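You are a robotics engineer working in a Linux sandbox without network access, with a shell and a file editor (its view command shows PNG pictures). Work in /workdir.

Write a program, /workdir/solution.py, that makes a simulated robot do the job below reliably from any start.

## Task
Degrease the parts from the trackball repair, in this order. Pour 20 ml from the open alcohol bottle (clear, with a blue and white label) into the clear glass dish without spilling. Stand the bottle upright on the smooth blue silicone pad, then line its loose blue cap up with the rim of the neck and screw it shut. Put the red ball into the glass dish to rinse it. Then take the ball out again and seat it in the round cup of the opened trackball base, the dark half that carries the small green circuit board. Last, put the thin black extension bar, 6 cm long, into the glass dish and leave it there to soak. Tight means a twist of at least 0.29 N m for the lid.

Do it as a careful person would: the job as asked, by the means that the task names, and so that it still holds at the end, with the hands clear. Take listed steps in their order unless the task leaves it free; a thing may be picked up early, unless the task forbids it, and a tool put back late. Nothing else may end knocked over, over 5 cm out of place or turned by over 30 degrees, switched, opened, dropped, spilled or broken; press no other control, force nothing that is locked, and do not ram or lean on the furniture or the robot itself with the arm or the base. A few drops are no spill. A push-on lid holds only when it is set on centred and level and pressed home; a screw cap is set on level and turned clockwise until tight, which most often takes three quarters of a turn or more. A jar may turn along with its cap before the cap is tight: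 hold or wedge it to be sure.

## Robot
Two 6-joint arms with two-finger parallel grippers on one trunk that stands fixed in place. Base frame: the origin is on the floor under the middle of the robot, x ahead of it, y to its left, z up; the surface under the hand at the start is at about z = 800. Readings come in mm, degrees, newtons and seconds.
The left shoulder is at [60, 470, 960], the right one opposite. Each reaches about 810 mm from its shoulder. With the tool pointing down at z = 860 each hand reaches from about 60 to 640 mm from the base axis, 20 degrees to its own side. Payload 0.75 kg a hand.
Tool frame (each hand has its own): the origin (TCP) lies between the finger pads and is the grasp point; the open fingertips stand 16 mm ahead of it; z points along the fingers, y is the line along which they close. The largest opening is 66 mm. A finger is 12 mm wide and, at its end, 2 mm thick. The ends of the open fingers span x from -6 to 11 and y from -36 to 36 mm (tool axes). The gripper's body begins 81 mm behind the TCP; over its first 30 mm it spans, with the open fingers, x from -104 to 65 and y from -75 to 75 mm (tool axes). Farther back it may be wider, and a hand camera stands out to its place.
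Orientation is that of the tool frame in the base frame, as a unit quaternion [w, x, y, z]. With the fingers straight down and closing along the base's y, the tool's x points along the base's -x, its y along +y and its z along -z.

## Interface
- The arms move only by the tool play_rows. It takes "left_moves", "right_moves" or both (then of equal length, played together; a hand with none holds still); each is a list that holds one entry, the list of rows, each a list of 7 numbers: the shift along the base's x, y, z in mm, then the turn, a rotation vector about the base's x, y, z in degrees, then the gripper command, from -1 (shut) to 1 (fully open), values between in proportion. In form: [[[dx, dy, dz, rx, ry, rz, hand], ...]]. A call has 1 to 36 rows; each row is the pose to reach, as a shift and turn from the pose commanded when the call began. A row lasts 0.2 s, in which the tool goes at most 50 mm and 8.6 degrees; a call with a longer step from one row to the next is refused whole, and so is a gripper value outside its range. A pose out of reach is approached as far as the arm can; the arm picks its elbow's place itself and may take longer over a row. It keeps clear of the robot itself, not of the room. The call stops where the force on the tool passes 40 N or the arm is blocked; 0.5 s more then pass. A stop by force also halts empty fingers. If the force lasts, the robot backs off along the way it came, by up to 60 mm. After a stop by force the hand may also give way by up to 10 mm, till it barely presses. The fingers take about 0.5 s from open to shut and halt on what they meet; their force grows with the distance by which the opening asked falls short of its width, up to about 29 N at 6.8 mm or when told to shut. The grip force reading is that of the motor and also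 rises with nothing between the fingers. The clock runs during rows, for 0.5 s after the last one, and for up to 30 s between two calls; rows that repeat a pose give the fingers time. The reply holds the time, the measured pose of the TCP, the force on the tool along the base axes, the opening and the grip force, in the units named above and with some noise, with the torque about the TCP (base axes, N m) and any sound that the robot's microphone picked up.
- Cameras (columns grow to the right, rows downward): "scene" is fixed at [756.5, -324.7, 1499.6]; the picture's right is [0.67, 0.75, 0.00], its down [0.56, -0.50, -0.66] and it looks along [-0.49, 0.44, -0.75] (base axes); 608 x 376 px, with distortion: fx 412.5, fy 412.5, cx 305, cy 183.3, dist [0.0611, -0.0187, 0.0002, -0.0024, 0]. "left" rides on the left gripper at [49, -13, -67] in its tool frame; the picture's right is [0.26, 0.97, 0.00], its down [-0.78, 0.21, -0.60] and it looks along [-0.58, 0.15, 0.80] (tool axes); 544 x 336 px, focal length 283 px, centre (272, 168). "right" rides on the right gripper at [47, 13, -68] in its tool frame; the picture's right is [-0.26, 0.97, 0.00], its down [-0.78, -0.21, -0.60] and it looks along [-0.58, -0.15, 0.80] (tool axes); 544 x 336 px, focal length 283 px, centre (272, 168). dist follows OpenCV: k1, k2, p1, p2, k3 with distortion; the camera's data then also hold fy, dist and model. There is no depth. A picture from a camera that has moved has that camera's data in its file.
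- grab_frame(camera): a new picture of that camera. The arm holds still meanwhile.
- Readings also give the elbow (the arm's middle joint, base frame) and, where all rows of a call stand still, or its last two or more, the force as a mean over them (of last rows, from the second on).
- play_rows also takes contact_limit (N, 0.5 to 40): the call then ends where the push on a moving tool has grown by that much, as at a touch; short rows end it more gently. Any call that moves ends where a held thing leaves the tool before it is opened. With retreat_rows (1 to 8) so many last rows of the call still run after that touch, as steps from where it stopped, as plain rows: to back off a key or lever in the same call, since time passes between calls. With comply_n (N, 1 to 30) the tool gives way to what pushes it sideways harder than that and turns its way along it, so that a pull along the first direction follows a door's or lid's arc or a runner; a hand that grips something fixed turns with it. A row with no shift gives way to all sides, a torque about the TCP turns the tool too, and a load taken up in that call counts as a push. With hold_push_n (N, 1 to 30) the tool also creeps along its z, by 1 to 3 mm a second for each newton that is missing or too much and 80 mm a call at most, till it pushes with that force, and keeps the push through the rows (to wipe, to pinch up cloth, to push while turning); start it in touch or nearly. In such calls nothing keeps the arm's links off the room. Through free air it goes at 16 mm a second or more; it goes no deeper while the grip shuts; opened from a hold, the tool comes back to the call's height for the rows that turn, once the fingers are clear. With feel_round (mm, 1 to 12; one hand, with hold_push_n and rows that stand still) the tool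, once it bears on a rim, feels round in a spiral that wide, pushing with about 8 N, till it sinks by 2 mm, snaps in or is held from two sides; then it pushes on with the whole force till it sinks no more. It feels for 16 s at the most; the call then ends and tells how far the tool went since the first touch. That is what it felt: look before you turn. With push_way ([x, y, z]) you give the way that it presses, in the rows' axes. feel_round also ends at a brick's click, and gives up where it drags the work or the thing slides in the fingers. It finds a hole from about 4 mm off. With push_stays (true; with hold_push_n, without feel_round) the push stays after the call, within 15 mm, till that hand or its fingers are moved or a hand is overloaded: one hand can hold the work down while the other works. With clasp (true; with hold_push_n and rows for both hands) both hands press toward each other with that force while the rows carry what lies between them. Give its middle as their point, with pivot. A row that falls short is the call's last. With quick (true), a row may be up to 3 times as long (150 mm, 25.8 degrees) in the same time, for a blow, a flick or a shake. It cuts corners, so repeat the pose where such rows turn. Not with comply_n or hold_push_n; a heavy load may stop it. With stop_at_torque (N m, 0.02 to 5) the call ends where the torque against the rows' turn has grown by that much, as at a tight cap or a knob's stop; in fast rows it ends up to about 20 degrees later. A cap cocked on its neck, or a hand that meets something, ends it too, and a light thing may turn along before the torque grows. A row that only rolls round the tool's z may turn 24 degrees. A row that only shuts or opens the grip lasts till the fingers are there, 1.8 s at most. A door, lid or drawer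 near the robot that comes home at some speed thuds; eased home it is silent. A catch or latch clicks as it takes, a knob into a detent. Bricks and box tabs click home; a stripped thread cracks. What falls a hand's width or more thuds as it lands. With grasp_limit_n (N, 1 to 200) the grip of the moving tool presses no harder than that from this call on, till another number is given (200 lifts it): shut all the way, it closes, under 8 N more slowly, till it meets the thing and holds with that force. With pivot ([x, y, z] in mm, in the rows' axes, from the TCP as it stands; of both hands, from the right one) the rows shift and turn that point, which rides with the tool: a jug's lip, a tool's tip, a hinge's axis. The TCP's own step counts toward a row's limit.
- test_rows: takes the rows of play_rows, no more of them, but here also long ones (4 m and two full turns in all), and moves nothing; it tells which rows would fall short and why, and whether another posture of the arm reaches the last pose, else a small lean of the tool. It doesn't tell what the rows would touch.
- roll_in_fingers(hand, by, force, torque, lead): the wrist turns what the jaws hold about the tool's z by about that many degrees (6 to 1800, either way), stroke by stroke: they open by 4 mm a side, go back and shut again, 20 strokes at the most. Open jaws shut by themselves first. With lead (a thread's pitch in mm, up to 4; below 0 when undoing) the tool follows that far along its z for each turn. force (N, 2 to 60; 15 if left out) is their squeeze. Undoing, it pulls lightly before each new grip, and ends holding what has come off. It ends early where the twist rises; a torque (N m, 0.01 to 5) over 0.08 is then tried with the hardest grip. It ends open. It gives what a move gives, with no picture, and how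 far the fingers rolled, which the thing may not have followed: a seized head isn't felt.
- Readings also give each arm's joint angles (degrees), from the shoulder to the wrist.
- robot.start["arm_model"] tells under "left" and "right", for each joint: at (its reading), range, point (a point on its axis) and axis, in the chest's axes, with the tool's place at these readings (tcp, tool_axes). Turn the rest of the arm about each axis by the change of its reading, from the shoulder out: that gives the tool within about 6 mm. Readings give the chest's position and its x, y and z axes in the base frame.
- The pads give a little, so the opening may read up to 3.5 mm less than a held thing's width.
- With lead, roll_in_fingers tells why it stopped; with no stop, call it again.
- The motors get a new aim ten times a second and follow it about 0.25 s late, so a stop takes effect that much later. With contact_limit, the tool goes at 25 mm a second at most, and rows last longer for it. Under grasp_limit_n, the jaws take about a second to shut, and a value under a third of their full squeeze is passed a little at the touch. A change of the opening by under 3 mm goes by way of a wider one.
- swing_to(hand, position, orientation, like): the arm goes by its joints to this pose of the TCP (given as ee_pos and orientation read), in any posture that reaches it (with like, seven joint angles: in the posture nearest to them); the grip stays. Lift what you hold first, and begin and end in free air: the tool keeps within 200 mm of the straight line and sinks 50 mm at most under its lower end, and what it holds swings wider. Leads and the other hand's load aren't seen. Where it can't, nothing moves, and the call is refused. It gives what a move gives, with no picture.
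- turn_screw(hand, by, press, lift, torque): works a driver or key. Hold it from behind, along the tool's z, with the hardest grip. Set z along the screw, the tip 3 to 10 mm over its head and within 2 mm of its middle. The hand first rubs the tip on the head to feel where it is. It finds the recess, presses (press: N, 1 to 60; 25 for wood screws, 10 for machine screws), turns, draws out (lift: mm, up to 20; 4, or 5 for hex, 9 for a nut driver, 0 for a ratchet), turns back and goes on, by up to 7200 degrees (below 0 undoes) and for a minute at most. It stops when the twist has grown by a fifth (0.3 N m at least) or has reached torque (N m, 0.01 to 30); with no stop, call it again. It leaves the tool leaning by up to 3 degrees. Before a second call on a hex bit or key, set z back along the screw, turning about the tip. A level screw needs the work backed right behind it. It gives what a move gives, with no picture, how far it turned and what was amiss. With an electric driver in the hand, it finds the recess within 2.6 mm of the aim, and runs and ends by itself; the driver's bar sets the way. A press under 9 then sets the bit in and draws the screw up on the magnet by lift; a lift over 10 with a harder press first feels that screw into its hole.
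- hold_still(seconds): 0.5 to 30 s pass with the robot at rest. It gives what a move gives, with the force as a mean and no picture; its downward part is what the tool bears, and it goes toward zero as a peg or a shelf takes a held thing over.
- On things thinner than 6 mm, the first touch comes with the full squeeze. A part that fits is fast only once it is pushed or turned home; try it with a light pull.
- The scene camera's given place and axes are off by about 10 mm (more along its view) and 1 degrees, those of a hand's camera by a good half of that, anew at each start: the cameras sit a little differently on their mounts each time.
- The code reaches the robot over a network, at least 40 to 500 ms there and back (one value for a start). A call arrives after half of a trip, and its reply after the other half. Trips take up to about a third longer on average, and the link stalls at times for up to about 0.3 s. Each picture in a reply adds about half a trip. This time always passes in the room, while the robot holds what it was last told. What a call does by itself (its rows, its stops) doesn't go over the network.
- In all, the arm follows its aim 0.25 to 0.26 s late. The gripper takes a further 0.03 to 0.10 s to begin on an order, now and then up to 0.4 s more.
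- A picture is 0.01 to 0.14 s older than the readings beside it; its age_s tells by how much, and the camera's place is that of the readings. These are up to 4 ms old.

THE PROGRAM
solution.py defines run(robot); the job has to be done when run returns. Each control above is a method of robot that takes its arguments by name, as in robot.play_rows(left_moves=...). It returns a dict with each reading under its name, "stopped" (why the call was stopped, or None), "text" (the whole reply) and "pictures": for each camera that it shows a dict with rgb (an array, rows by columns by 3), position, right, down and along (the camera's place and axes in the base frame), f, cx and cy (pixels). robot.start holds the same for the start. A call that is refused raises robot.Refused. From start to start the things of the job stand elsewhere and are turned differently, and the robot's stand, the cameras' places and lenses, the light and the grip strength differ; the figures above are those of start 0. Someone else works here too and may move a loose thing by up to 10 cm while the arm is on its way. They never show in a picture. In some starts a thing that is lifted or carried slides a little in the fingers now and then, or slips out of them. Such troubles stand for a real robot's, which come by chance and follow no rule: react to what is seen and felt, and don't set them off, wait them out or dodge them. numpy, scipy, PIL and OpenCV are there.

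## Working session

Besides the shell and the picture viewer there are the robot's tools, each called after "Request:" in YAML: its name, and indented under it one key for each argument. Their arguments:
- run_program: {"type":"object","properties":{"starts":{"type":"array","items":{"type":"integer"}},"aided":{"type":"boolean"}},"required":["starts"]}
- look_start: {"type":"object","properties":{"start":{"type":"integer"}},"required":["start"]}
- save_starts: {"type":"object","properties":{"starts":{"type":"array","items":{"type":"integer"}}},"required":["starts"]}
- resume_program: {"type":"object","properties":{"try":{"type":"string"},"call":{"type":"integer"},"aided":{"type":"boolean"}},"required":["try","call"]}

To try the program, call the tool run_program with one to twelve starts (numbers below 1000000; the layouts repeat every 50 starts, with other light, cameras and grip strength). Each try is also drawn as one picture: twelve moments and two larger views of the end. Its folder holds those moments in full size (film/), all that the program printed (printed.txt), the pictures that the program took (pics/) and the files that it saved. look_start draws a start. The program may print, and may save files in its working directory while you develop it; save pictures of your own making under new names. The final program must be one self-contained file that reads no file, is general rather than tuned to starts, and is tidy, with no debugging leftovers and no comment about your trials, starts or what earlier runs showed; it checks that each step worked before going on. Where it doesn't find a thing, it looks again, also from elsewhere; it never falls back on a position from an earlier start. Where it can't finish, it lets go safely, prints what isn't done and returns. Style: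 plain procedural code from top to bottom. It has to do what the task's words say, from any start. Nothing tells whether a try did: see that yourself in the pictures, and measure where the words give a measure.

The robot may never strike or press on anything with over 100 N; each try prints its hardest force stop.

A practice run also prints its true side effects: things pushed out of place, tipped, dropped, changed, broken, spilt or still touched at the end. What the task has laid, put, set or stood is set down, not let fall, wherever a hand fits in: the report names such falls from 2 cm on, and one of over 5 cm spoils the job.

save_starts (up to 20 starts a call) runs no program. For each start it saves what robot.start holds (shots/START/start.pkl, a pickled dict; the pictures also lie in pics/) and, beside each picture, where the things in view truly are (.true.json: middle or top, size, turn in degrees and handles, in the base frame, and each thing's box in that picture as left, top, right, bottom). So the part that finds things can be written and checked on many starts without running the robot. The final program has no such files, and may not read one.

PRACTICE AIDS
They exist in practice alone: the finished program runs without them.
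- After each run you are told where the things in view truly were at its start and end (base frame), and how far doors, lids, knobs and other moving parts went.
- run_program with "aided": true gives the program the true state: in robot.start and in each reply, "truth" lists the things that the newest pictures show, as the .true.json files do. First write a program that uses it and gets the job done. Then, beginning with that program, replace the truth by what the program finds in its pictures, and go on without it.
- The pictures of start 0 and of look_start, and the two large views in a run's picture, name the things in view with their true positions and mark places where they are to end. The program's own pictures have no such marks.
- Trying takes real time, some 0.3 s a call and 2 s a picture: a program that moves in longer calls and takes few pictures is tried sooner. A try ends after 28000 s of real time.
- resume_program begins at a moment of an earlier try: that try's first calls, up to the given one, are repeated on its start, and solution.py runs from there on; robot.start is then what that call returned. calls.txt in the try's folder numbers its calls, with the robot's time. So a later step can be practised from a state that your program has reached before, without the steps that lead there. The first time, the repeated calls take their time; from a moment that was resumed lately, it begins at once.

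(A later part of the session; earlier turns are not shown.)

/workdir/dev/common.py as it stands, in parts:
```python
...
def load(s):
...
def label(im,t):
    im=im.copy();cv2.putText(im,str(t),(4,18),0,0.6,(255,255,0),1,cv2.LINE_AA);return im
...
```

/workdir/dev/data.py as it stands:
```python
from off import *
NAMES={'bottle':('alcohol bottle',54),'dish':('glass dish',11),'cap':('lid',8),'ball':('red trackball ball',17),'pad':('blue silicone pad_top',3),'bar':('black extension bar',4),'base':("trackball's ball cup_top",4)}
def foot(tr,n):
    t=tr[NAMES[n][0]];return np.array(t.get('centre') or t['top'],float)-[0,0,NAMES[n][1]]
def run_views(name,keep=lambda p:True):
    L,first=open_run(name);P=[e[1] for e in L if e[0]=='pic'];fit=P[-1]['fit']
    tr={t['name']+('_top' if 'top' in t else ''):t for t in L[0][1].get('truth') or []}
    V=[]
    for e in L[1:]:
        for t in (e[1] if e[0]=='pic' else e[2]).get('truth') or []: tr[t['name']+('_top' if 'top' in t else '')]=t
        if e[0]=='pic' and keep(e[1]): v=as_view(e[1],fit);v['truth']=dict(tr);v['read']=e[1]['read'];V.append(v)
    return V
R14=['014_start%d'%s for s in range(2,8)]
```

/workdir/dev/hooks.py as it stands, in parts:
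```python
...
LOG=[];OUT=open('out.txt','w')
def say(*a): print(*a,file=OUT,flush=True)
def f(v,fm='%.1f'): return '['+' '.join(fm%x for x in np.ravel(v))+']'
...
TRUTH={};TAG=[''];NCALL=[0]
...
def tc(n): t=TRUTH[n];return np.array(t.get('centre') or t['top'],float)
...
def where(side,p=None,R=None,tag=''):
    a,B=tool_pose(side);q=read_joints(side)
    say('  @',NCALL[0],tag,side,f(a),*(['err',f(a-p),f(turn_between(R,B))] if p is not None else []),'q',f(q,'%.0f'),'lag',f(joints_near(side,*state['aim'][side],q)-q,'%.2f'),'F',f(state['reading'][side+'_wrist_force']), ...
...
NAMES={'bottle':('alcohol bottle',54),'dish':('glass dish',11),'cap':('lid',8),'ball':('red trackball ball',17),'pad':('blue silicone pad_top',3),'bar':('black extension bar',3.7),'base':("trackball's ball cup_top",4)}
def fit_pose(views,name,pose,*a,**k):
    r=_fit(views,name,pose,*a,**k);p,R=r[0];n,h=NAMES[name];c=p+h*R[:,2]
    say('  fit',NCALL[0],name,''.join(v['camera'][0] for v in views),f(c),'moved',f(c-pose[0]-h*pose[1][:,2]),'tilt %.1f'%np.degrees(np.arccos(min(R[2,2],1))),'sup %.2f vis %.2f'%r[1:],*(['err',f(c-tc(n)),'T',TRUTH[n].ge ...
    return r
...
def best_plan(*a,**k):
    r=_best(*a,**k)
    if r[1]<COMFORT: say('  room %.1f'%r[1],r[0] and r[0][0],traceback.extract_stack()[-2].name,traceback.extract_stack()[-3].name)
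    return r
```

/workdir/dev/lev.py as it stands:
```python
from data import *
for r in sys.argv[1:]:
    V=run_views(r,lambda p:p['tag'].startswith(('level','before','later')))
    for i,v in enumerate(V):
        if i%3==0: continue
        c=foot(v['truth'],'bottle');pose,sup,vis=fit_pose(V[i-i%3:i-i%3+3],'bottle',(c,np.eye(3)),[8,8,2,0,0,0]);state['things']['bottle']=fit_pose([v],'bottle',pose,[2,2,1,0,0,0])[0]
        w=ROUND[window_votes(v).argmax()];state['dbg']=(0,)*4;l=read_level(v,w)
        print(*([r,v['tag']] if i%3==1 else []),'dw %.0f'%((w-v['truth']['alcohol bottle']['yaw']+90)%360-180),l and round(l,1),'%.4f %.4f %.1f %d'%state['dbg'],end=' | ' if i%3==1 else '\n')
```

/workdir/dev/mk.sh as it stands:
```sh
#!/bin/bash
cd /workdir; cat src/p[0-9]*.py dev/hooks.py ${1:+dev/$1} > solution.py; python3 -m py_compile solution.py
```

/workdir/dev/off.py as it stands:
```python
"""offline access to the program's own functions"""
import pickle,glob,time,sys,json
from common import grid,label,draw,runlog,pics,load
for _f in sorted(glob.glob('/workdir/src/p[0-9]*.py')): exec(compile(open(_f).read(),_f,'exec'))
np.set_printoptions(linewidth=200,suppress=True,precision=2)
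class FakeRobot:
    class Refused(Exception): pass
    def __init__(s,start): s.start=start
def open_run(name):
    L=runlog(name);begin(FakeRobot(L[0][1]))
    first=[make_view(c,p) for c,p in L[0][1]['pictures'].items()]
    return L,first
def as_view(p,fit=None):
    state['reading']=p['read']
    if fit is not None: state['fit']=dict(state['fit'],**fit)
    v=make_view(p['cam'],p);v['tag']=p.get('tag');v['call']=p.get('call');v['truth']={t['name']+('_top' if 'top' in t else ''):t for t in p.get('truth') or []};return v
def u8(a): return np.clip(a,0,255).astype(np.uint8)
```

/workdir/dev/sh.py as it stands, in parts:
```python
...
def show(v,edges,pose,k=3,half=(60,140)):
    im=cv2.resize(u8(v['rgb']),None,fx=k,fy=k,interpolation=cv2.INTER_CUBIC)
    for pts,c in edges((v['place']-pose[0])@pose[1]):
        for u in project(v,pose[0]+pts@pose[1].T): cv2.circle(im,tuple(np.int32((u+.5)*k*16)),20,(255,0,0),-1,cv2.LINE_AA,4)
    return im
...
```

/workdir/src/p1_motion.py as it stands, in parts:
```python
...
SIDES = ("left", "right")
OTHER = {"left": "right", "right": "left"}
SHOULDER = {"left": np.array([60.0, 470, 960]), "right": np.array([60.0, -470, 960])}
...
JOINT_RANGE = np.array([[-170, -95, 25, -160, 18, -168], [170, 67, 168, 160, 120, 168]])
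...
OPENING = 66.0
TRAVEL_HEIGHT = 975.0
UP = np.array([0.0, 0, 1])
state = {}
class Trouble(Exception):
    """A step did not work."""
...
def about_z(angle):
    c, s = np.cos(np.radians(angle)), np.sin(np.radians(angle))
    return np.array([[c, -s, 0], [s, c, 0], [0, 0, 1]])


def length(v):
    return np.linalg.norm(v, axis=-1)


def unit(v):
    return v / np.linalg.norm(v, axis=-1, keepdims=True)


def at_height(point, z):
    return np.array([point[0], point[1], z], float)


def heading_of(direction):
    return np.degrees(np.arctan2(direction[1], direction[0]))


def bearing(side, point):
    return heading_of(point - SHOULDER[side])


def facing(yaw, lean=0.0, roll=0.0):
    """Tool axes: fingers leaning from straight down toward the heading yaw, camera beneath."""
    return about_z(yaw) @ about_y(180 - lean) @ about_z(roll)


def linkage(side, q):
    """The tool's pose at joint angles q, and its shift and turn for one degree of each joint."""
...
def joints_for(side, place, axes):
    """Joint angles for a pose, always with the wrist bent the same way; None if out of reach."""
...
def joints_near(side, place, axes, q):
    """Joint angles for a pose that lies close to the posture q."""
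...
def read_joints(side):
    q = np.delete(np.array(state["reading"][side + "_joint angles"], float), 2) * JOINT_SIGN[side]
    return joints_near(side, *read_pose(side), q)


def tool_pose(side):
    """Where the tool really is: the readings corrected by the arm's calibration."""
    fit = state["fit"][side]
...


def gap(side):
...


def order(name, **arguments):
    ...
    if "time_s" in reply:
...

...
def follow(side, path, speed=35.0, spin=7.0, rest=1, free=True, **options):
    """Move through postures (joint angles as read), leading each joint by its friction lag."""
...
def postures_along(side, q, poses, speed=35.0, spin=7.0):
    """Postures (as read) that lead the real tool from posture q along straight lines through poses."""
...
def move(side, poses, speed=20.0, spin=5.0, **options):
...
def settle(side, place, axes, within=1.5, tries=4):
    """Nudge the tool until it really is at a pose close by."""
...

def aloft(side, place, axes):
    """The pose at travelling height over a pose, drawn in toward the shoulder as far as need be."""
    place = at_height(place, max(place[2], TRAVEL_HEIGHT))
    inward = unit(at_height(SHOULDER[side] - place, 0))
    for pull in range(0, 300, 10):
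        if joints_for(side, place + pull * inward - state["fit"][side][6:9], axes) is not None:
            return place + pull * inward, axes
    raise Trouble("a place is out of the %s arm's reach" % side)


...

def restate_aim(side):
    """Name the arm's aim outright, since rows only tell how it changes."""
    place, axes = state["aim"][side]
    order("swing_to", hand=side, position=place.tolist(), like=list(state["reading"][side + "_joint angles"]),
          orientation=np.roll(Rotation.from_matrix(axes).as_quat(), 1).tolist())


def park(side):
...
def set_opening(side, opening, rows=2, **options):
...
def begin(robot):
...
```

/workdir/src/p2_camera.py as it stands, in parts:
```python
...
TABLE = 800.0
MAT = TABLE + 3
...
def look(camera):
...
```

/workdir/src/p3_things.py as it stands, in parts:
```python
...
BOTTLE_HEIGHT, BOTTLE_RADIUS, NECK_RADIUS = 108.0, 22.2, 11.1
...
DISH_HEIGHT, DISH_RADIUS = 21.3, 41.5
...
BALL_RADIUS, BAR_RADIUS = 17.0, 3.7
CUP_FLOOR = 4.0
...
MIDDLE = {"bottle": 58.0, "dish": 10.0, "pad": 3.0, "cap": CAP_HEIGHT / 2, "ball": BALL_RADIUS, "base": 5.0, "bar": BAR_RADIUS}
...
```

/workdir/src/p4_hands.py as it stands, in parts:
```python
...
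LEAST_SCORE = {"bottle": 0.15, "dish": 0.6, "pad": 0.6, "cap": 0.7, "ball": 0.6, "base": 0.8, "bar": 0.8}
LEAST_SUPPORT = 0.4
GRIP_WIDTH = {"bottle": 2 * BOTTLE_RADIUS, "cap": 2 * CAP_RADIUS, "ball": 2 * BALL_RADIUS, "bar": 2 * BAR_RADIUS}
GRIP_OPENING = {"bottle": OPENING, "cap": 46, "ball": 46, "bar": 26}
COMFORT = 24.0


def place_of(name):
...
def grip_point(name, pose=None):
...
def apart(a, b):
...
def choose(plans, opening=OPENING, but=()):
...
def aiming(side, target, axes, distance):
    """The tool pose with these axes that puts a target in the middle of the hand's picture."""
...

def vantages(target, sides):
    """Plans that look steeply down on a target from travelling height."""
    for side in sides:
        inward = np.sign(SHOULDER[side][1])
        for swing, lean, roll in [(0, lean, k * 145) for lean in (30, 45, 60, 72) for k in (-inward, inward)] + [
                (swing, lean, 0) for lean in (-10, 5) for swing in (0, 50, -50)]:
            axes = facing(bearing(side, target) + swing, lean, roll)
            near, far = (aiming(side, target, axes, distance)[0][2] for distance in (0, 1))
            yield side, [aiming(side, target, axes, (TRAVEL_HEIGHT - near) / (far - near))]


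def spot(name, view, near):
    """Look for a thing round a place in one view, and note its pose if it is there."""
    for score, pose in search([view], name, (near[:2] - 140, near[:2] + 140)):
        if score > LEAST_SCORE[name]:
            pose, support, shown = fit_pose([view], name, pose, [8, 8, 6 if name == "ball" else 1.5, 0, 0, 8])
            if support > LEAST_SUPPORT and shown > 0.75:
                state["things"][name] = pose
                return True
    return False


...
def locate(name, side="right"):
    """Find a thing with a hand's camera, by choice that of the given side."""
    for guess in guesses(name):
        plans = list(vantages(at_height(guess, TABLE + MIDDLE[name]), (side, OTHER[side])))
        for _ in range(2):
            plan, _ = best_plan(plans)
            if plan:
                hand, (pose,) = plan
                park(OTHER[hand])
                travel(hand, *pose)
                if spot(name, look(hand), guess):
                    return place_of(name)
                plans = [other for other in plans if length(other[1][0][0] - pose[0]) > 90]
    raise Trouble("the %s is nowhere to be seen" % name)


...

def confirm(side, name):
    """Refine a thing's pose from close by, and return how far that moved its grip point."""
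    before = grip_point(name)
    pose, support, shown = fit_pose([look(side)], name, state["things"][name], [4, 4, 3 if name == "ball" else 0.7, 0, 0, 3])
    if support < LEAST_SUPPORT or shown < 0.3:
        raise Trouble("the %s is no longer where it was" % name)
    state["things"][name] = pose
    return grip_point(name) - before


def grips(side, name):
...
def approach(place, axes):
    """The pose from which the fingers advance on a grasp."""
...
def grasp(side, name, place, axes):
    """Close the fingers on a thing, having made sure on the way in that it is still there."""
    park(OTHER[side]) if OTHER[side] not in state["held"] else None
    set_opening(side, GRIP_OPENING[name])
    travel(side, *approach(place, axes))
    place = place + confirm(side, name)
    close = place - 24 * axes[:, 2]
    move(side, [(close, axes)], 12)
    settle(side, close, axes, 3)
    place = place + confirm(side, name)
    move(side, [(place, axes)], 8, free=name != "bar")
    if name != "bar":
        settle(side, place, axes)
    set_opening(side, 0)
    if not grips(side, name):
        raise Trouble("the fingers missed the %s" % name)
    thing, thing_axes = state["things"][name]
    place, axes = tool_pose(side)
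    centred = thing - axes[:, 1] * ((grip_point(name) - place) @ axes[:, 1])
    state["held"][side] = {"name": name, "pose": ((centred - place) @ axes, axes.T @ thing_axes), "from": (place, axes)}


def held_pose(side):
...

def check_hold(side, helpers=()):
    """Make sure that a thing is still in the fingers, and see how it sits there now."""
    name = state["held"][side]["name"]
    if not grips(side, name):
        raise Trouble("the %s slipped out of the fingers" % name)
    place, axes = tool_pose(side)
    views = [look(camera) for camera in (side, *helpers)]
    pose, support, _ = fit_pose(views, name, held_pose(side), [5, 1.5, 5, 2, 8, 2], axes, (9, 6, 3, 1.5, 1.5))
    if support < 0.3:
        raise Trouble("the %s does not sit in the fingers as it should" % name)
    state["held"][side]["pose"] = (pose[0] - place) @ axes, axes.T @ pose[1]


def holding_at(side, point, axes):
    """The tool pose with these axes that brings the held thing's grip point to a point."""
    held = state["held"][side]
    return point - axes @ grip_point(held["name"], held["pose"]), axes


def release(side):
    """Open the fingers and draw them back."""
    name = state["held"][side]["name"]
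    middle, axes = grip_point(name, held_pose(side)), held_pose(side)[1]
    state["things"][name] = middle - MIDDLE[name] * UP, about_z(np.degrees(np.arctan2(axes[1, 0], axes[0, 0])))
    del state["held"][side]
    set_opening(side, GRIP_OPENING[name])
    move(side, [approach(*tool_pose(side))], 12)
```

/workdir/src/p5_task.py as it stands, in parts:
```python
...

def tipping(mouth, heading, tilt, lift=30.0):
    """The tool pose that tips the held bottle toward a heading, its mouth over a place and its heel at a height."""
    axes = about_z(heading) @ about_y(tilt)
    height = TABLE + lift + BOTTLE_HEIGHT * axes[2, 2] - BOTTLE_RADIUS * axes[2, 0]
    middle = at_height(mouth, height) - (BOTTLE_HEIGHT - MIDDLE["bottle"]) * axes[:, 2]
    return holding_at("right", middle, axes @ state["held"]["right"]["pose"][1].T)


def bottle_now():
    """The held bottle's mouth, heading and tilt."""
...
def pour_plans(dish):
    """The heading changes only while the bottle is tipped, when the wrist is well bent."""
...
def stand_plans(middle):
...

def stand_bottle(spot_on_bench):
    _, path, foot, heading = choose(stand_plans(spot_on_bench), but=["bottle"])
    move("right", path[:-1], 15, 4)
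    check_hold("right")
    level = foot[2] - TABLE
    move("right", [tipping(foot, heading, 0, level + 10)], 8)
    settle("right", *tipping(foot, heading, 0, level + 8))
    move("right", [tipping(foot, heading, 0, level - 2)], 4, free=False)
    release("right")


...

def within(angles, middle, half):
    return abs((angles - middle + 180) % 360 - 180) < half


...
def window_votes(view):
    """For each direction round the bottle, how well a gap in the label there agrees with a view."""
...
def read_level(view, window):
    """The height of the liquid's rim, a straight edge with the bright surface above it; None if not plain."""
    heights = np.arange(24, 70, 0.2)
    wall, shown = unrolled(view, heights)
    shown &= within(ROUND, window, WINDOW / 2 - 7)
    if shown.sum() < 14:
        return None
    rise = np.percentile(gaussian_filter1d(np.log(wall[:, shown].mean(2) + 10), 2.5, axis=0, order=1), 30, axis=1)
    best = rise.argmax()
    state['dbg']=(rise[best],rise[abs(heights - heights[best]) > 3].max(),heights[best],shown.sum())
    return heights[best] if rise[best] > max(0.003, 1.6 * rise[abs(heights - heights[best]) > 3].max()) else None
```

```bash
cd /workdir/dev; sed -i 's/if i%3==0: continue/if i%3==2: continue/; s/i%3==1/i%3==0/g' lev.py; python3 lev.py 015_start4 015_start7 013_start0 | cut -c1-110; cat > t.py <<'E'
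from data import *
L,first=open_run('014_start3')
def plans(t,az):
    for off in (0,20,-20,35,-35,48,-48):
        for d in (24,36):
            for side in SIDES: yield side,[aiming(side,t,facing(az+180+off,54-d),160)]
for b in [(412,87),(412,137),(405,124),(406,174),(409,0),(400,-100),(240,168),(240,-146),(240,0),(350,-104),(330,50)]:
    state['things']={'bottle':(np.r_[b,800.],np.eye(3))}
    print(b,[(az,round(m)) for az in range(-180,180,10) for m in [best_plan(plans(np.r_[b,850.],az))[1]] if m<12])
_,tr=load(19);print(foot(tr,'dish'),foot(load(39)[1],'dish'),foot(load(23)[1],'dish'))
E
python3 t.py
```

```text
015_start4 level0 dw -1 25.4 0.0058 0.0031 25.4 23 | dw -1 58.0 0.0199 0.0009 58.0 23
015_start4 level79_25 dw -1 None 0.0036 0.0022 58.2 23 | dw -1 58.0 0.0187 0.0042 58.0 23
015_start4 level81_25 dw -1 57.8 0.0049 0.0024 57.8 23 | dw -1 54.4 0.0166 0.0012 54.4 23
015_start4 level83_25 dw -3 None 0.0017 0.0011 24.8 23 | dw -3 47.6 0.0091 0.0009 47.6 23
015_start7 level0 dw 0 59.0 0.0213 0.0019 59.0 23 | dw 0 58.2 0.0251 0.0008 58.2 23
015_start7 level82_5 dw -3 48.8 0.0094 0.0015 48.8 20 | dw -3 48.8 0.0298 0.0014 48.8 20
015_start7 level82_30 dw -2 47.8 0.0082 0.0016 47.8 20 | dw -2 47.6 0.0280 0.0007 47.6 21
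015_start7 level85_20 dw -1 31.4 0.0038 0.0005 31.4 20 | dw -1 39.8 0.0104 0.0024 39.8 21
013_start0 before dw -1 None 0.0009 0.0004 63.8 23 | dw -1 58.2 0.0183 0.0020 58.2 23
013_start0 later dw 0 None 0.0026 0.0018 58.4 23 | dw 0 58.2 0.0196 0.0035 58.2 23
(412, 87) []
(412, 137) []
(405, 124) []
(406, 174) []
(409, 0) []
(400, -100) []
(240, 168) []
(240, -146) []
(240, 0) []
(350, -104) []
(330, 50) []
[447. -60. 800.] [413. -33. 800.] [439. -66. 800.]
```

```bash
cd /workdir && python3 - <<'E'
s=open('src/p1_motion.py').read()
a=s.index('def aloft(');b=s.index('def restate_aim')
s=s[:a]+'''def aloft(side, place, axes, height):
    """The place at a height over a pose, drawn in toward the shoulder as far as need be."""
    place = at_height(place, max(place[2], height))
    inward = unit(at_height(SHOULDER[side] - place, 0))
    for pull in range(0, 300, 5):
        q = joints_for(side, place + pull * inward - state["fit"][side][6:9], axes)
        if q is not None and q[2] > JOINT_RANGE[0, 2] + 10:
            return place + pull * inward
    raise Trouble("a place is out of the %s arm's reach" % side)


def route(side, place, axes, height=TRAVEL_HEIGHT, speed=35.0):
    """Postures that go up to a height, across by the joints, and down to a pose."""
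    fit = state["fit"][side]
    here, here_axes = tool_pose(side)
    above, over = aloft(side, here, here_axes, height), aloft(side, place, axes, height)
    path = postures_along(side, read_joints(side), [(above, here_axes)], speed)
    start, end = path[-1] + fit[:6], joints_for(side, over - fit[6:9], axes)
    parts = int(max(length(over - above), 5 * abs(end - start).max()) / speed) + 1
    for share in np.linspace(0, 1, parts + 1)[1:]:
        q = start + share * (end - start)
        p, r, _ = linkage(side, q)
        level = above[2] + share * (over[2] - above[2]) - fit[8]
        path.append(joints_near(side, at_height(p, np.clip(p[2], level - 5, level + 15)), r, q) - fit[:6])
    return path + postures_along(side, path[-1], [(place, axes)], min(speed, 25))


def travel(side, place, axes, height=TRAVEL_HEIGHT, speed=35.0):
    if not follow(side, route(side, place, axes, height, speed), speed):
        raise Trouble("the %s arm was stopped on its way" % side)


'''+s[b:]
open('src/p1_motion.py','w').write(s)

s=open('src/p4_hands.py').read()
a=s.index('def vantages(');b=s.index('def spot(')
s=s[:a]+'''def vantages(name, place, sides):
    """Plans that look down on a place from travelling height: at a slant for the bottle, else steeply."""
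    target = at_height(place, TABLE + MIDDLE[name])
    for side in sides:
        steep = [(0, lean, k * 145 * np.sign(SHOULDER[side][1])) for lean in (30, 45, 60, 72) for k in (-1, 1)]
        slanted = [(swing, lean, 0) for lean in (5, 20) for swing in (0, 50, -50)]
        for swing, lean, roll in slanted if name == "bottle" else steep + slanted:
            axes = facing(bearing(side, target) + swing, lean, roll)
            near, far = (aiming(side, target, axes, distance)[0][2] for distance in (0, 1))
            yield side, [aiming(side, target, axes, (TRAVEL_HEIGHT - near) / (far - near))]


'''+s[b:]
s=s.replace('list(vantages(at_height(guess, TABLE + MIDDLE[name]), (side, OTHER[side])))','list(vantages(name, guess, (side, OTHER[side])))')
s=s.replace('LEAST_SUPPORT = 0.4','LEAST_SUPPORT = 0.35')
s=s.replace('''    park(OTHER[side]) if OTHER[side] not in state["held"] else None
''','''    if OTHER[side] not in state["held"]:
        park(OTHER[side])
''')
a=s.index('def check_hold(');b=s.index('def holding_at')
s=s[:a]+'''def note_hold(side, pose):
    place, axes = tool_pose(side)
    state["held"][side]["pose"] = (pose[0] - place) @ axes, axes.T @ pose[1]


def check_hold(side):
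    """Make sure that a thing is still in the fingers, and see how it sits there now."""
    name = state["held"][side]["name"]
    if not grips(side, name):
        raise Trouble("the %s slipped out of the fingers" % name)
    pose, support, _ = fit_pose([look(side)], name, held_pose(side), [5, 1.5, 5, 2, 8, 2], tool_pose(side)[1],
                                (9, 6, 3, 1.5, 1.5))
    if support < 0.3:
        raise Trouble("the %s does not sit in the fingers as it should" % name)
    note_hold(side, pose)


'''+s[b:]
s=s.replace('''    state["held"][side] = {"name": name, "pose": ((centred - place) @ axes, axes.T @ thing_axes), "from": (place, axes)}
''','''    state["held"][side] = {"name": name, "from": (grip_point(name), axes)}
    note_hold(side, (centred, thing_axes))
''')
a=s.index('def release(')
s=s[:a]+'''def carry(side, point, axes):
    """Take the held thing to a point, low over the bench if nothing is in the way."""
    pose = holding_at(side, point, axes)
    fit = state["fit"][side]
    low = [(p + fit[6:9], r) for p, r, _ in (linkage(side, q + fit[:6]) for q in route(side, *pose, CARRY_HEIGHT, 20))]
    _, room = best_plan([(side, [(p, r) for p, r in low if p[2] > CARRY_HEIGHT - 10])], gap(side), [state["held"][side]["name"]])
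    travel(side, *pose, CARRY_HEIGHT if room > 5 else TRAVEL_HEIGHT, 20)


def set_down(side, point, axes):
    """Lower the held thing from just above a point until it rests there."""
    check_hold(side)
    move(side, [holding_at(side, point + 10 * UP, axes)], 8)
    settle(side, *holding_at(side, point + 7 * UP, axes))
    move(side, [holding_at(side, point - UP, axes)], 4, free=False)


def release(side):
    """Open the fingers on a thing that has been set down."""
    name = state["held"][side]["name"]
    pose = held_pose(side)
    state["things"][name] = grip_point(name, pose) - MIDDLE[name] * UP, about_z(heading_of(pose[1][:, 0]))
    del state["held"][side]
    set_opening(side, GRIP_OPENING[name])


def draw_back(side):
    move(side, [approach(*tool_pose(side))], 12)
'''
s=s.replace('COMFORT = 24.0','COMFORT = 24.0\nCARRY_HEIGHT = TABLE + 62')
open('src/p4_hands.py','w').write(s)

s=open('src/p5_task.py').read()
a=s.index('def tipping(');b=s.index('def stand_bottle(');c=s.index('def within(')
tip=s[a:b];lev=s[c:]
lev=lev.replace("    state['dbg']=(rise[best],rise[abs(heights - heights[best]) > 3].max(),heights[best],shown.sum())\n","").replace("max(0.003, 1.6 *","max(0.005, 2 *")
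open('src/p5_pour.py','w').write('''

# ---------------------------------------------------------------- pouring

DOSE = 20.0
BORE, BOTTLE_FLOOR = 21.0, 1.5
LIP_HEAD = 2.75  # how far the liquid stands over the lip when the flow has died down
WINDOW = 86.0  # the gap between the ends of the label
ROUND = np.arange(0, 360, 3.0)


'''+lev+'''

def measure_fill():
    """How many ml the standing bottle holds, read through the gap in its label."""
    target = locate("bottle") + 50 * UP
    votes, tried = np.zeros(len(ROUND)), []
    for _ in range(6):
        window = ROUND[votes.argmax()] if tried else state.get("window", bearing("right", target) + 180)
        side, (pose,), heading = choose(
            (side, [aiming(side, target, facing(heading + 180, lean), 165)], heading)
            for heading in window + np.array([0, 20, -20, 35, -35, 50, -50, 80, -80])
            for lean in (34, 27) for side in ("right", "left") if not within(np.array(tried), heading, 12).any())
        park(OTHER[side])
        set_opening(side, OPENING)
        travel(side, *pose)
        view = look(side)
        confirm(view, "bottle")
        tried.append(heading)
        votes += window_votes(view)
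        state["window"] = ROUND[votes.argmax()]
        level = read_level(view, state["window"])
        if level is not None:
            return np.pi * BORE**2 * (level - BOTTLE_FLOOR) / 1000
    raise Trouble("the level in the bottle cannot be read")


def tilt_that_leaves(volume):
    """The tilt at which the bottle can hold no more than so many ml."""
    heights = np.arange(BOTTLE_FLOOR, BOTTLE_HEIGHT, 0.1)
    bores = np.interp(heights, [70, 75, 80, 90, 93], [BORE, 20, 17.5, 12, 10.2])
    tilts = np.radians(np.arange(92, 45, -0.25))[:, None]
    depths = ((BOTTLE_HEIGHT - heights) * np.cos(tilts) + LIP_HEAD) / np.sin(tilts) - bores[-1]
    wet = np.clip(depths / bores, -1, 1)
    volumes = (bores**2 * (np.arccos(-wet) + wet * np.sqrt(1 - wet**2))).sum(1) * 0.1 / 1000
    return np.interp(volume, volumes, np.degrees(tilts[:, 0]))


def take_bottle(lean):
    """Grasp the bottle from the side, by choice with the fingers at this lean, and lift it."""
    place = locate("bottle") + MIDDLE["bottle"] * UP
    poses = [(place, facing(bearing("right", place) + swing, lean))
             for lean in (lean, 55, 64, 72, 45) for swing in (30, 25, 35, 20, 45, 15, 55, 10, 65, -30, -45)]
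    _, (_, (place, axes)) = choose((("right", [approach(*pose), pose]) for pose in poses), but=["bottle"])
    state["things"]["bottle"] = place_of("bottle"), about_z(heading_of(axes[:, 2]))
    grasp("right", "bottle", place, axes)
    move("right", [(tool_pose("right")[0] + 32 * UP, axes)], 12)
    check_hold("right")


'''+tip+'''def stand_bottle(middle):
    """Stand the held bottle on the bench close to a place."""
    _, path, foot, heading = choose(stand_plans(middle), but=["bottle"])
    move("right", path[:-1], 15, 4)
    check_hold("right")
    state["window"] += heading - heading_of(state["held"]["right"]["from"][1][:, 2])
    set_down("right", foot + MIDDLE["bottle"] * UP, tipping(foot, heading, 0)[1])
    release("right")
    draw_back("right")


def watch_tilt():
    """See from the side how the bottle really lies. Its edges show right up to the finger, so none is masked."""
    check_hold("right")
    view = look("left")
    view["free"][2:-2, 2:-2] = 1
    pose, support, _ = fit_pose([view], "bottle", held_pose("right"), [2, 1, 2, 1, 2, 1], tool_pose("right")[1], (3, 1.5, 1, 1))
    if support < 0.3:
        raise Trouble("the bottle's tilt cannot be seen")
    note_hold("right", pose)


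def tip_out(dish, tilt):
    """Tip the held bottle over the dish to a tilt, wait for the flow to die down, and tip it back."""
    _, path, mouth, heading = choose(pour_plans(dish), but=["bottle"])
    move("right", path[:-1], 15, 4)
    target = at_height(mouth - 45 * about_z(heading)[:, 0], TABLE + 55)
    _, (pose,) = choose((("left", [aiming("left", target, facing(heading - 90 + swing, lean), distance)])
                         for swing in (0, 15, 30) for distance in (215, 245, 275) for lean in (34, 42)), but=["bottle"])
    travel("left", *pose)
    mouth = mouth + confirm(look("left"), "dish")
    for stage in (tilt - 9, tilt - 2.5, tilt - 0.8, tilt):
        watch_tilt()
        move("right", [tipping(mouth, heading, step) for step in np.linspace(bottle_now()[2], stage, 13)[1:]], 5, 0.6)
    for _ in range(4):
        order("hold_still", seconds=3)
        watch_tilt()
        if bottle_now()[2] > tilt + 0.7:
            break
        if bottle_now()[2] < tilt - 0.3:
            move("right", [tipping(mouth, heading, tilt)], 5, 0.3)
    move("right", [tipping(mouth, heading, 60)], 10, 3)
    park("left")


def pour():
    """Pour the dose and stand the bottle on the pad, where its level tells whether more is needed."""
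    allowance = 0
    for attempt in range(4):
        fill = measure_fill()
        rest = state.setdefault("rest", fill - DOSE)
        if fill < rest + 2:
            print("Poured %.1f ml." % (rest + DOSE - fill))
            return
        allowance += min(fill - rest - 1, 4) * (attempt > 0)
        pad, dish = locate("pad"), locate("dish")
        take_bottle(np.clip(apart(dish, SHOULDER["right"]) / 5 - 40, 57, 72))
        tip_out(dish, tilt_that_leaves(rest - allowance))
        stand_bottle(at_height(pad, MAT))
    raise Trouble("too little comes out of the bottle")


def stand_on_pad():
    """Make sure that the bottle stands well within the pad."""
    for _ in range(3):
        pad = locate("pad")
        if apart(locate("bottle"), pad) < 37:
            return
        take_bottle(60)
        stand_bottle(at_height(pad, MAT))
    raise Trouble("the bottle does not stay on the pad")
''')
import os;os.remove('src/p5_task.py')
s=open('src/p4_hands.py').read()
s=s.replace('def confirm(side, name):','def confirm(view, name):').replace('fit_pose([look(side)], name, state["things"][name]','fit_pose([view], name, state["things"][name]').replace('confirm(side, name)','confirm(look(side), name)')
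open('src/p4_hands.py','w').write(s)
E
cat > src/p6_cap.py <<'E'


# ---------------------------------------------------------------- the cap

CAP_DEPTH = 12.0  # how far the cap's middle is held ahead of the grasp point
CAP_SEAT = BOTTLE_HEIGHT - 10  # where its rim rests on the thread
THREAD_PITCH = 3.0
TIGHT = 0.29


def take_cap():
    locate("cap", "left")
    point = grip_point("cap")
    turns = [facing(bearing("left", point) + swing, lean, roll)
             for lean in (0, 8, 15, 22, 30, 38) for swing, roll in ((0, 0), (30, 0), (-30, 0), (70, 0), (-70, 0))]
    poses = [(point - CAP_DEPTH * axes[:, 2], axes) for axes in turns]
    _, (_, pose) = choose((("left", [approach(*pose), pose]) for pose in poses), GRIP_OPENING["cap"], ["cap"])
    grasp("left", "cap", *pose)
    move("left", [(tool_pose("left")[0] + 15 * UP, pose[1])], 8)
    check_hold("left")


def steady_bottle():
    """Hold the standing bottle with nearly level fingers, which leaves room for the other hand above."""
    foot = place_of("bottle")
    turns = [facing(bearing("right", foot) + swing, 85) for swing in (25, 32, 18, 40, -25, -35, 50)]
    poses = [(foot + 67 * UP + 3 * axes[:, 2], axes) for axes in turns]
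    _, (_, pose) = choose((("right", [approach(*pose), pose]) for pose in poses), but=["bottle", "cap"])
    grasp("right", "bottle", *pose)


def cap_over_neck(height):
    """The left hand's pose that holds the cap level on the bottle's axis, its rim at a height over the foot."""
    foot, axes = held_pose("right")
    relative = state["held"]["left"]["pose"][1]
    tool_axes = about_z(bearing("left", foot) + 15 - heading_of(np.cross(relative[1], UP))) @ relative.T
    return holding_at("left", foot + (height + MIDDLE["cap"]) * axes[:, 2], tool_axes)


def set_cap_on():
    """Line the held cap up with the rim of the neck, and lower it until it sits on the thread."""
    travel("left", *cap_over_neck(BOTTLE_HEIGHT + 16), speed=20)
    for _ in range(4):
        check_hold("left")
        settle("left", *cap_over_neck(BOTTLE_HEIGHT + 14))
        views = [look(side) for side in SIDES]
        for side, spread in (("left", [2, 2, 2, 2, 2, 0]), ("right", [2, 2, 2, 0.5, 0.5, 0])):
            note_hold(side, fit_pose(views, state["held"][side]["name"], held_pose(side), spread, reaches=(3, 1.5, 1))[0])
        settle("left", *cap_over_neck(BOTTLE_HEIGHT + 5), 0.8, 6)
        move("left", [cap_over_neck(CAP_SEAT - 1)], 3, free=False)
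        if (held_pose("left")[0] - held_pose("right")[0])[2] < CAP_SEAT + 3 and grips("left", "cap"):
            release("left")
            state["turned"] = 0
            return
        move("left", [cap_over_neck(BOTTLE_HEIGHT + 14)], 8)
    raise Trouble("the cap does not go onto the neck")


def twist():
    return state["reading"]["left_wrist_torque"][2]


def screw_stroke(middle):
    """Take a fresh grip on the cap and turn it clockwise as far as the wrist goes. True once it is tight."""
    def hand(angle, press=0.0):
        sunk = THREAD_PITCH * min(state["turned"], 300) / 360
        return middle + (CAP_DEPTH - sunk - press) * UP, facing(bearing("left", middle) + 148 - angle)

    move("left", [(hand(0)[0], about_z(angle) @ facing(bearing("left", middle))) for angle in
                  np.linspace(-read_joints("left")[5], 158, 8)], 10, 8)
    settle("left", *hand(-8), 1.0)
    move("left", [hand(0)])
    idle = twist()
    set_opening("left", 0)
    if not grips("left", "cap"):
        raise Trouble("the cap is not on the neck")
    angle, firm = 0, 0
    while angle < 305 and twist() - idle < 1.65 * TIGHT and firm < 4:
        step = 3 if twist() - idle > 0.3 * TIGHT else 10
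        angle += step
        state["turned"] += step
        move("left", [hand(angle, 2.5)], 10, 8, free=False)
        firm = firm + 1 if twist() - idle > 1.2 * TIGHT else 0
    tight = twist() - idle > 1.2 * TIGHT
    move("left", [hand(angle - 1)], free=False)
    set_opening("left", GRIP_OPENING["cap"])
    return tight


def cap_on_bottle():
    """The cap's height over the bottle's foot and its tilt, if it is seen on the neck."""
    foot = locate("bottle")
    side, (pose,) = choose(("right", [aiming("right", foot + 90 * UP, facing(bearing("right", foot) + swing, lean), 175)])
                           for swing in (0, 20, -20) for lean in (25, 35))
    park("left")
    travel(side, *pose)
    view = look(side)
    confirm(view, "bottle")
    foot = place_of("bottle")
    (rim, axes), support, _ = fit_pose([view], "cap", (foot + CAP_SEAT * UP, np.eye(3)), [0.5, 0.5, 3, 4, 4, 0])
    return (rim[2] - foot[2], np.degrees(np.arccos(min(axes[2, 2], 1)))) if support > LEAST_SUPPORT else None


def screw_cap():
    if cap_on_bottle() is None:
        take_cap()
        waiting = place_of("bottle") + 130 * unit(at_height(SHOULDER["left"] - place_of("bottle"), 0))
        travel("left", at_height(waiting, TRAVEL_HEIGHT), tool_pose("left")[1], speed=20)
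    steady_bottle()
    if "left" in state["held"]:
        set_cap_on()
    foot, axes = held_pose("right")
    middle = foot + (CAP_SEAT + MIDDLE["cap"]) * axes[:, 2]
    if apart(tool_pose("left")[0], middle) > 30:
        set_opening("left", GRIP_OPENING["cap"])
        travel("left", middle + 40 * UP, facing(bearing("left", middle)))
    if not any(screw_stroke(middle) for _ in range(3)):
        raise Trouble("the cap does not tighten")
    state["things"].pop("cap", None)
    park("left")
    release("right")
    draw_back("right")
    seat = cap_on_bottle()
    if seat is None or seat[0] > CAP_SEAT + 1.5 or seat[1] > 7:
        raise Trouble("the cap does not sit square on the neck")
E
cat > src/p7_parts.py <<'E'


# ---------------------------------------------------------------- the ball and the bar

DISH_FLOOR = 2.5
BALL_DEPTH = 9.0  # how far the ball's middle is held ahead of the grasp point


def tip_drop(axes, ahead):
    """How far the fingertips reach below a point that lies so far ahead of the grasp point."""
    return (16 - ahead) * -axes[2, 2] + 6 * abs(axes[2, 0])


def ball_plans(side, point):
    for lean in (0, 10, 20, 28, 35, 41, 46, 50, 54):
        for swing in (0, 35, -35, 70, -70):
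            axes = facing(bearing(side, point) + swing, lean)
            pose = point - BALL_DEPTH * axes[:, 2], axes
            yield side, [pose, approach(*pose), (pose[0] + 30 * UP, axes)], lean


def move_ball(goal, target):
    """Take the ball to a point over a target with the hand that reaches both most easily."""
    locate("ball")
    point = grip_point("ball")
    options = [[best_plan(ball_plans(side, end), GRIP_OPENING["ball"], ["ball"]) for end in (point, goal + 10 * UP)]
               for side in ("right", "left")]
    options = [option for option in options if all(plan for plan, _ in option)]
    if not options:
        raise Trouble("no hand reaches both the ball and the %s" % target)
    (pick, _), (put, _) = max(options, key=lambda option: min(room - plan[2] / 4 for plan, room in option))
    side, axes = pick[0], put[1][0][1]
    grasp(side, "ball", *pick[1][0])
    carry(side, goal + 35 * UP, axes)
    if target == "dish":
        goal = goal + confirm(look(side), "dish")
    else:
        look(side), look("scene")
        goal = goal + (tip_drop(axes, BALL_DEPTH) + 1.5) * UP
    set_down(side, goal, axes)
    release(side)
    draw_back(side)
    locate(target, side)
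    locate("ball", side)


def rinse_ball():
    move_ball(locate("dish") + (DISH_FLOOR + BALL_RADIUS) * UP, "dish")
    if apart(place_of("ball"), place_of("dish")) > DISH_RADIUS - 10:
        raise Trouble("the ball is not in the dish")


def seat_ball():
    move_ball(locate("base") + (CUP_FLOOR + BALL_RADIUS) * UP, "base")
    if length(place_of("ball") - place_of("base") - CUP_FLOOR * UP) > 9:
        raise Trouble("the ball is not in the cup")


def bar_plans(side):
    """Grasps across the bar. The fingers may meet it a little askew, and then turn it as they close."""
    place, bar_axes = state["things"]["bar"]
    choices = [(lean, skew, roll) for lean in range(0, 46, 5) for skew in (0, 9, -9, 18, -18) for roll in (0, 12, -12, 24, -24)]
    for lean, skew, roll in sorted(choices, key=lambda choice: np.abs(choice) @ [1, 0.7, 0.4]):
        for end in (0, 180):
            axes = facing(heading_of(bar_axes[:, 0]) + end + skew + roll, lean, roll)
            pose = place + tip_drop(axes, 13) * UP - 13 * axes[:, 2], axes
            yield side, [pose, approach(*pose), (pose[0] + 45 * UP, axes)]


def laying_plans(side, point):
    relative = state["held"][side]["pose"][1]
    for swing in (-30, 0, -50, 30, -70, 50, 70):
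        axes = about_z(bearing(side, point) + swing - heading_of(np.cross(relative[1], UP))) @ relative.T
        pose = holding_at(side, point, axes)
        yield side, [pose, approach(*pose), (pose[0] + 40 * UP, axes)]


def soak_bar():
    goal = locate("dish") + (DISH_FLOOR + BAR_RADIUS) * UP
    locate("bar")
    side, ((place, axes), *_) = choose(bar_plans("right"), GRIP_OPENING["bar"])
    grasp(side, "bar", place - 1.5 * UP, axes)
    note_hold(side, (held_pose(side)[0], about_z(heading_of(np.cross(axes[:, 1], UP)))))
    move(side, [(tool_pose(side)[0] + 15 * UP, axes)], 8)
    check_hold(side)
    axes = choose(laying_plans(side, goal), GRIP_OPENING["bar"])[1][0][1]
    carry(side, goal + 35 * UP, axes)
    set_down(side, goal + confirm(look(side), "dish"), axes)
    release(side)
    draw_back(side)
    look(side)
    locate("dish")


# ---------------------------------------------------------------- the job

def put_back(side):
    """Set down what a hand holds where it was taken from."""
    name, (point, axes) = state["held"][side]["name"], state["held"][side]["from"]
    if grips(side, name) and length(grip_point(name, held_pose(side)) - point) > 8:
        if name == "bottle":
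            return stand_bottle(point - MIDDLE[name] * UP)
        carry(side, point + 30 * UP, axes)
        set_down(side, point, axes)
    release(side)
    draw_back(side)


def clear_hands():
    """Let go of everything safely and park both arms."""
    for side in SIDES:
        if side not in state["held"]:
            set_opening(side, max(state["opening"][side], gap(side) + 15))
    park("left")
    for side in ("right", "left"):
        if side in state["held"]:
            put_back(side)
        park(side)
        set_opening(side, OPENING)


def attempt(step, tries):
    """Try a step until it works. Returns None, or what went wrong the last time."""
    for _ in range(tries):
        try:
            return step()
        except (Trouble, state["robot"].Refused) as trouble:
            reason = str(trouble)
            print("Setback: %s." % reason)
            if step is not clear_hands and attempt(clear_hands, 3):
                break
    return reason


def run(robot):
    begin(robot)
    steps = [("look over the bench", survey),
             ("pour 20 ml into the glass dish", pour),
             ("stand the bottle on the pad", stand_on_pad),
             ("screw the cap shut", screw_cap),
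             ("rinse the ball in the dish", rinse_ball),
             ("seat the ball in the trackball's cup", seat_ball),
             ("leave the bar in the dish", soak_bar),
             ("take the hands clear", clear_hands)]
    for number, (_, step) in enumerate(steps):
        reason = attempt(step, 5)
        if reason:
            print("Not done, because %s: %s." % (reason, "; ".join(what for what, _ in steps[number:])))
            return
    print("The job is done.")
E
cat >> dev/hooks.py <<'E'
def _wrap(name,show=lambda r:r):
    g=globals()[name]
    def w(*a,**k):
        say('>',NCALL[0],state['reading']['time_s'],name,*[x for x in a if isinstance(x,str)]);old=TAG[0];TAG[0]=name
        try: r=g(*a,**k)
        except Trouble as t: say('  TROUBLE',NCALL[0],name,t);raise
        finally: TAG[0]=old
        o=show(r)
        if o is not None: say('<',name,o)
        return r
    globals()[name]=w
def _t(*ns): return ' '.join('%s%s/%s/%s'%(n,f(tc(NAMES[n][0]),'%.0f'),TRUTH[NAMES[n][0]].get('tilt'),TRUTH[NAMES[n][0]].get('yaw')) for n in ns if NAMES[n][0] in TRUTH)
for _n in 'survey pour measure_fill take_bottle tip_out stand_bottle stand_on_pad screw_cap take_cap steady_bottle cap_on_bottle rinse_ball seat_ball soak_bar put_back clear_hands carry'.split(): _wrap(_n)
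_wrap('watch_tilt',lambda r:'%.2f'%bottle_now()[2]);_wrap('set_cap_on',lambda r:_t('cap','bottle'));_wrap('screw_stroke',lambda r:'%s %s %s %s'%(r,state['turned'],_t('cap','bottle'),f([e[2]['left_wrist_torque'][2] for e in LOG[-45:] if e[0]=='play_rows'],'%.2f')))
_grasp=grasp
def grasp(side,name,p,R):
    say('> grasp',side,name,'lean %.0f swing %.0f'%(np.degrees(np.arccos(-R[2,2])),heading_of(np.cross(R[:,1],UP))-bearing(side,p)));TAG[0]='grasp'
    try: _grasp(side,name,p,R)
    finally: where(side,p,R);say('   ',_t(name))
_release=release
def release(side):
    n=state['held'][side]['name'];where(side);a=_t(n);_release(side);say('< release',a,'->',_t(n))
E
dev/mk.sh
```

```text
(no output)
```

Request:
run_program:
  starts: [5]
  aided: true

```text
start 5: the program ran to its end; ended at 580 s after 266 calls; force stops 0; side effects: none; picture: runs/016_start5/film.png
truly, at the start (base frame, mm): alcohol bottle middle [309.0, -29.0, 854.0], turned 148.0 degrees; glass dish middle [319.0, -145.0, 811.0], turned 44.0 degrees; blue silicone pad top [420.0, 150.0, 803.0], turned -90.0 degrees; red trackball ball middle [500.0, -190.0, 824.0], turned -90.0 degrees; trackball's ball cup top [591.0, 45.0, 807.0], turned -90.0 degrees; black extension bar middle [558.0, -50.0, 807.0], turned -90.0 degrees; blue silicone pad middle [420.0, 150.0, 801.0], turned -90.0 degrees; small white dish middle [500.0, -190.0, 810.0], turned -90.0 degrees; battery test button middle [512.0, -250.0, 819.0], slid to -0.0 (shut 0.0, open 2.0); lid middle [460.0, 20.0, 808.0], turned -90.0 degrees; battery tester middle [550.0, -250.0, 816.0], turned -90.0 degrees; cooling fan rotor middle [560.0, -390.0, 810.0], turned to -0.0 degrees (shut 0.0, open 360.0); small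 cooling fan middle [560.0, -390.0, 809.0], turned -90.0 degrees; grey and purple screwdriver middle [645.0, -84.0, 814.0], turned 97.0 degrees; trackball base middle [614.0, 29.0, 814.0], turned -90.0 degrees; steel screw dish middle [665.0, -285.0, 809.0], turned -90.0 degrees
truly, at the end (base frame, mm): alcohol bottle middle [271.0, -89.0, 854.0], turned -180.0 degrees; glass dish middle [319.0, -145.0, 811.0], turned 44.0 degrees; blue silicone pad top [420.0, 150.0, 803.0], turned -90.0 degrees; red trackball ball middle [500.0, -190.0, 824.0], turned -90.0 degrees; trackball's ball cup top [591.0, 45.0, 807.0], turned -90.0 degrees; black extension bar middle [558.0, -50.0, 807.0], turned -90.0 degrees; battery test button middle [512.0, -250.0, 819.0], slid to -0.0 (shut 0.0, open 2.0); blue silicone pad middle [420.0, 150.0, 801.0], turned -90.0 degrees; cooling fan rotor middle [560.0, -390.0, 810.0], turned to -0.0 degrees (shut 0.0, open 360.0); small cooling fan middle [560.0, -390.0, 809.0], turned -90.0 degrees; small white dish middle [500.0, -190.0, 810.0], turned -90.0 degrees; battery tester middle [550.0, -250.0, 816.0], turned -90.0 degrees; battery charger middle [570.0, -530.0, 819.0], turned -90.0 degrees
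truly, parts that move: battery test button slides from 0 (shut) to 2 (open) mm: -0 at the start, -0 to -0 on the way, -0 at the end; cooling fan rotor turns from 0 (shut) to 360 (open) degrees: -0 at the start, -0 to -0 on the way, -0 at the end; crocodile clip jaw turns from 0 (shut) to 24 (open) degrees: -0 at the start, -0 to -0 on the way, -0 at the end; scroll wheel turns from 0 (shut) to 360 (open) degrees: 0 at the start, 0 to 0 on the way, 0 at the end; battery tester contact slides from 0 (shut) to 3 (open) mm: -0 at the start, -0 to -0 on the way, -0 at the end
Setback: the bottle's tilt cannot be seen.
Setback: the bottle's tilt cannot be seen.
Setback: the bottle's tilt cannot be seen.
Setback: the bottle's tilt cannot be seen.
Setback: the bottle's tilt cannot be seen.
Not done, because the bottle's tilt cannot be seen: pour 20 ml into the glass dish; stand the bottle on the pad; screw the cap shut; rinse the ball in the dish; seat the ball in the trackball's cup; leave the bar in the dish; take the hands clear.
```

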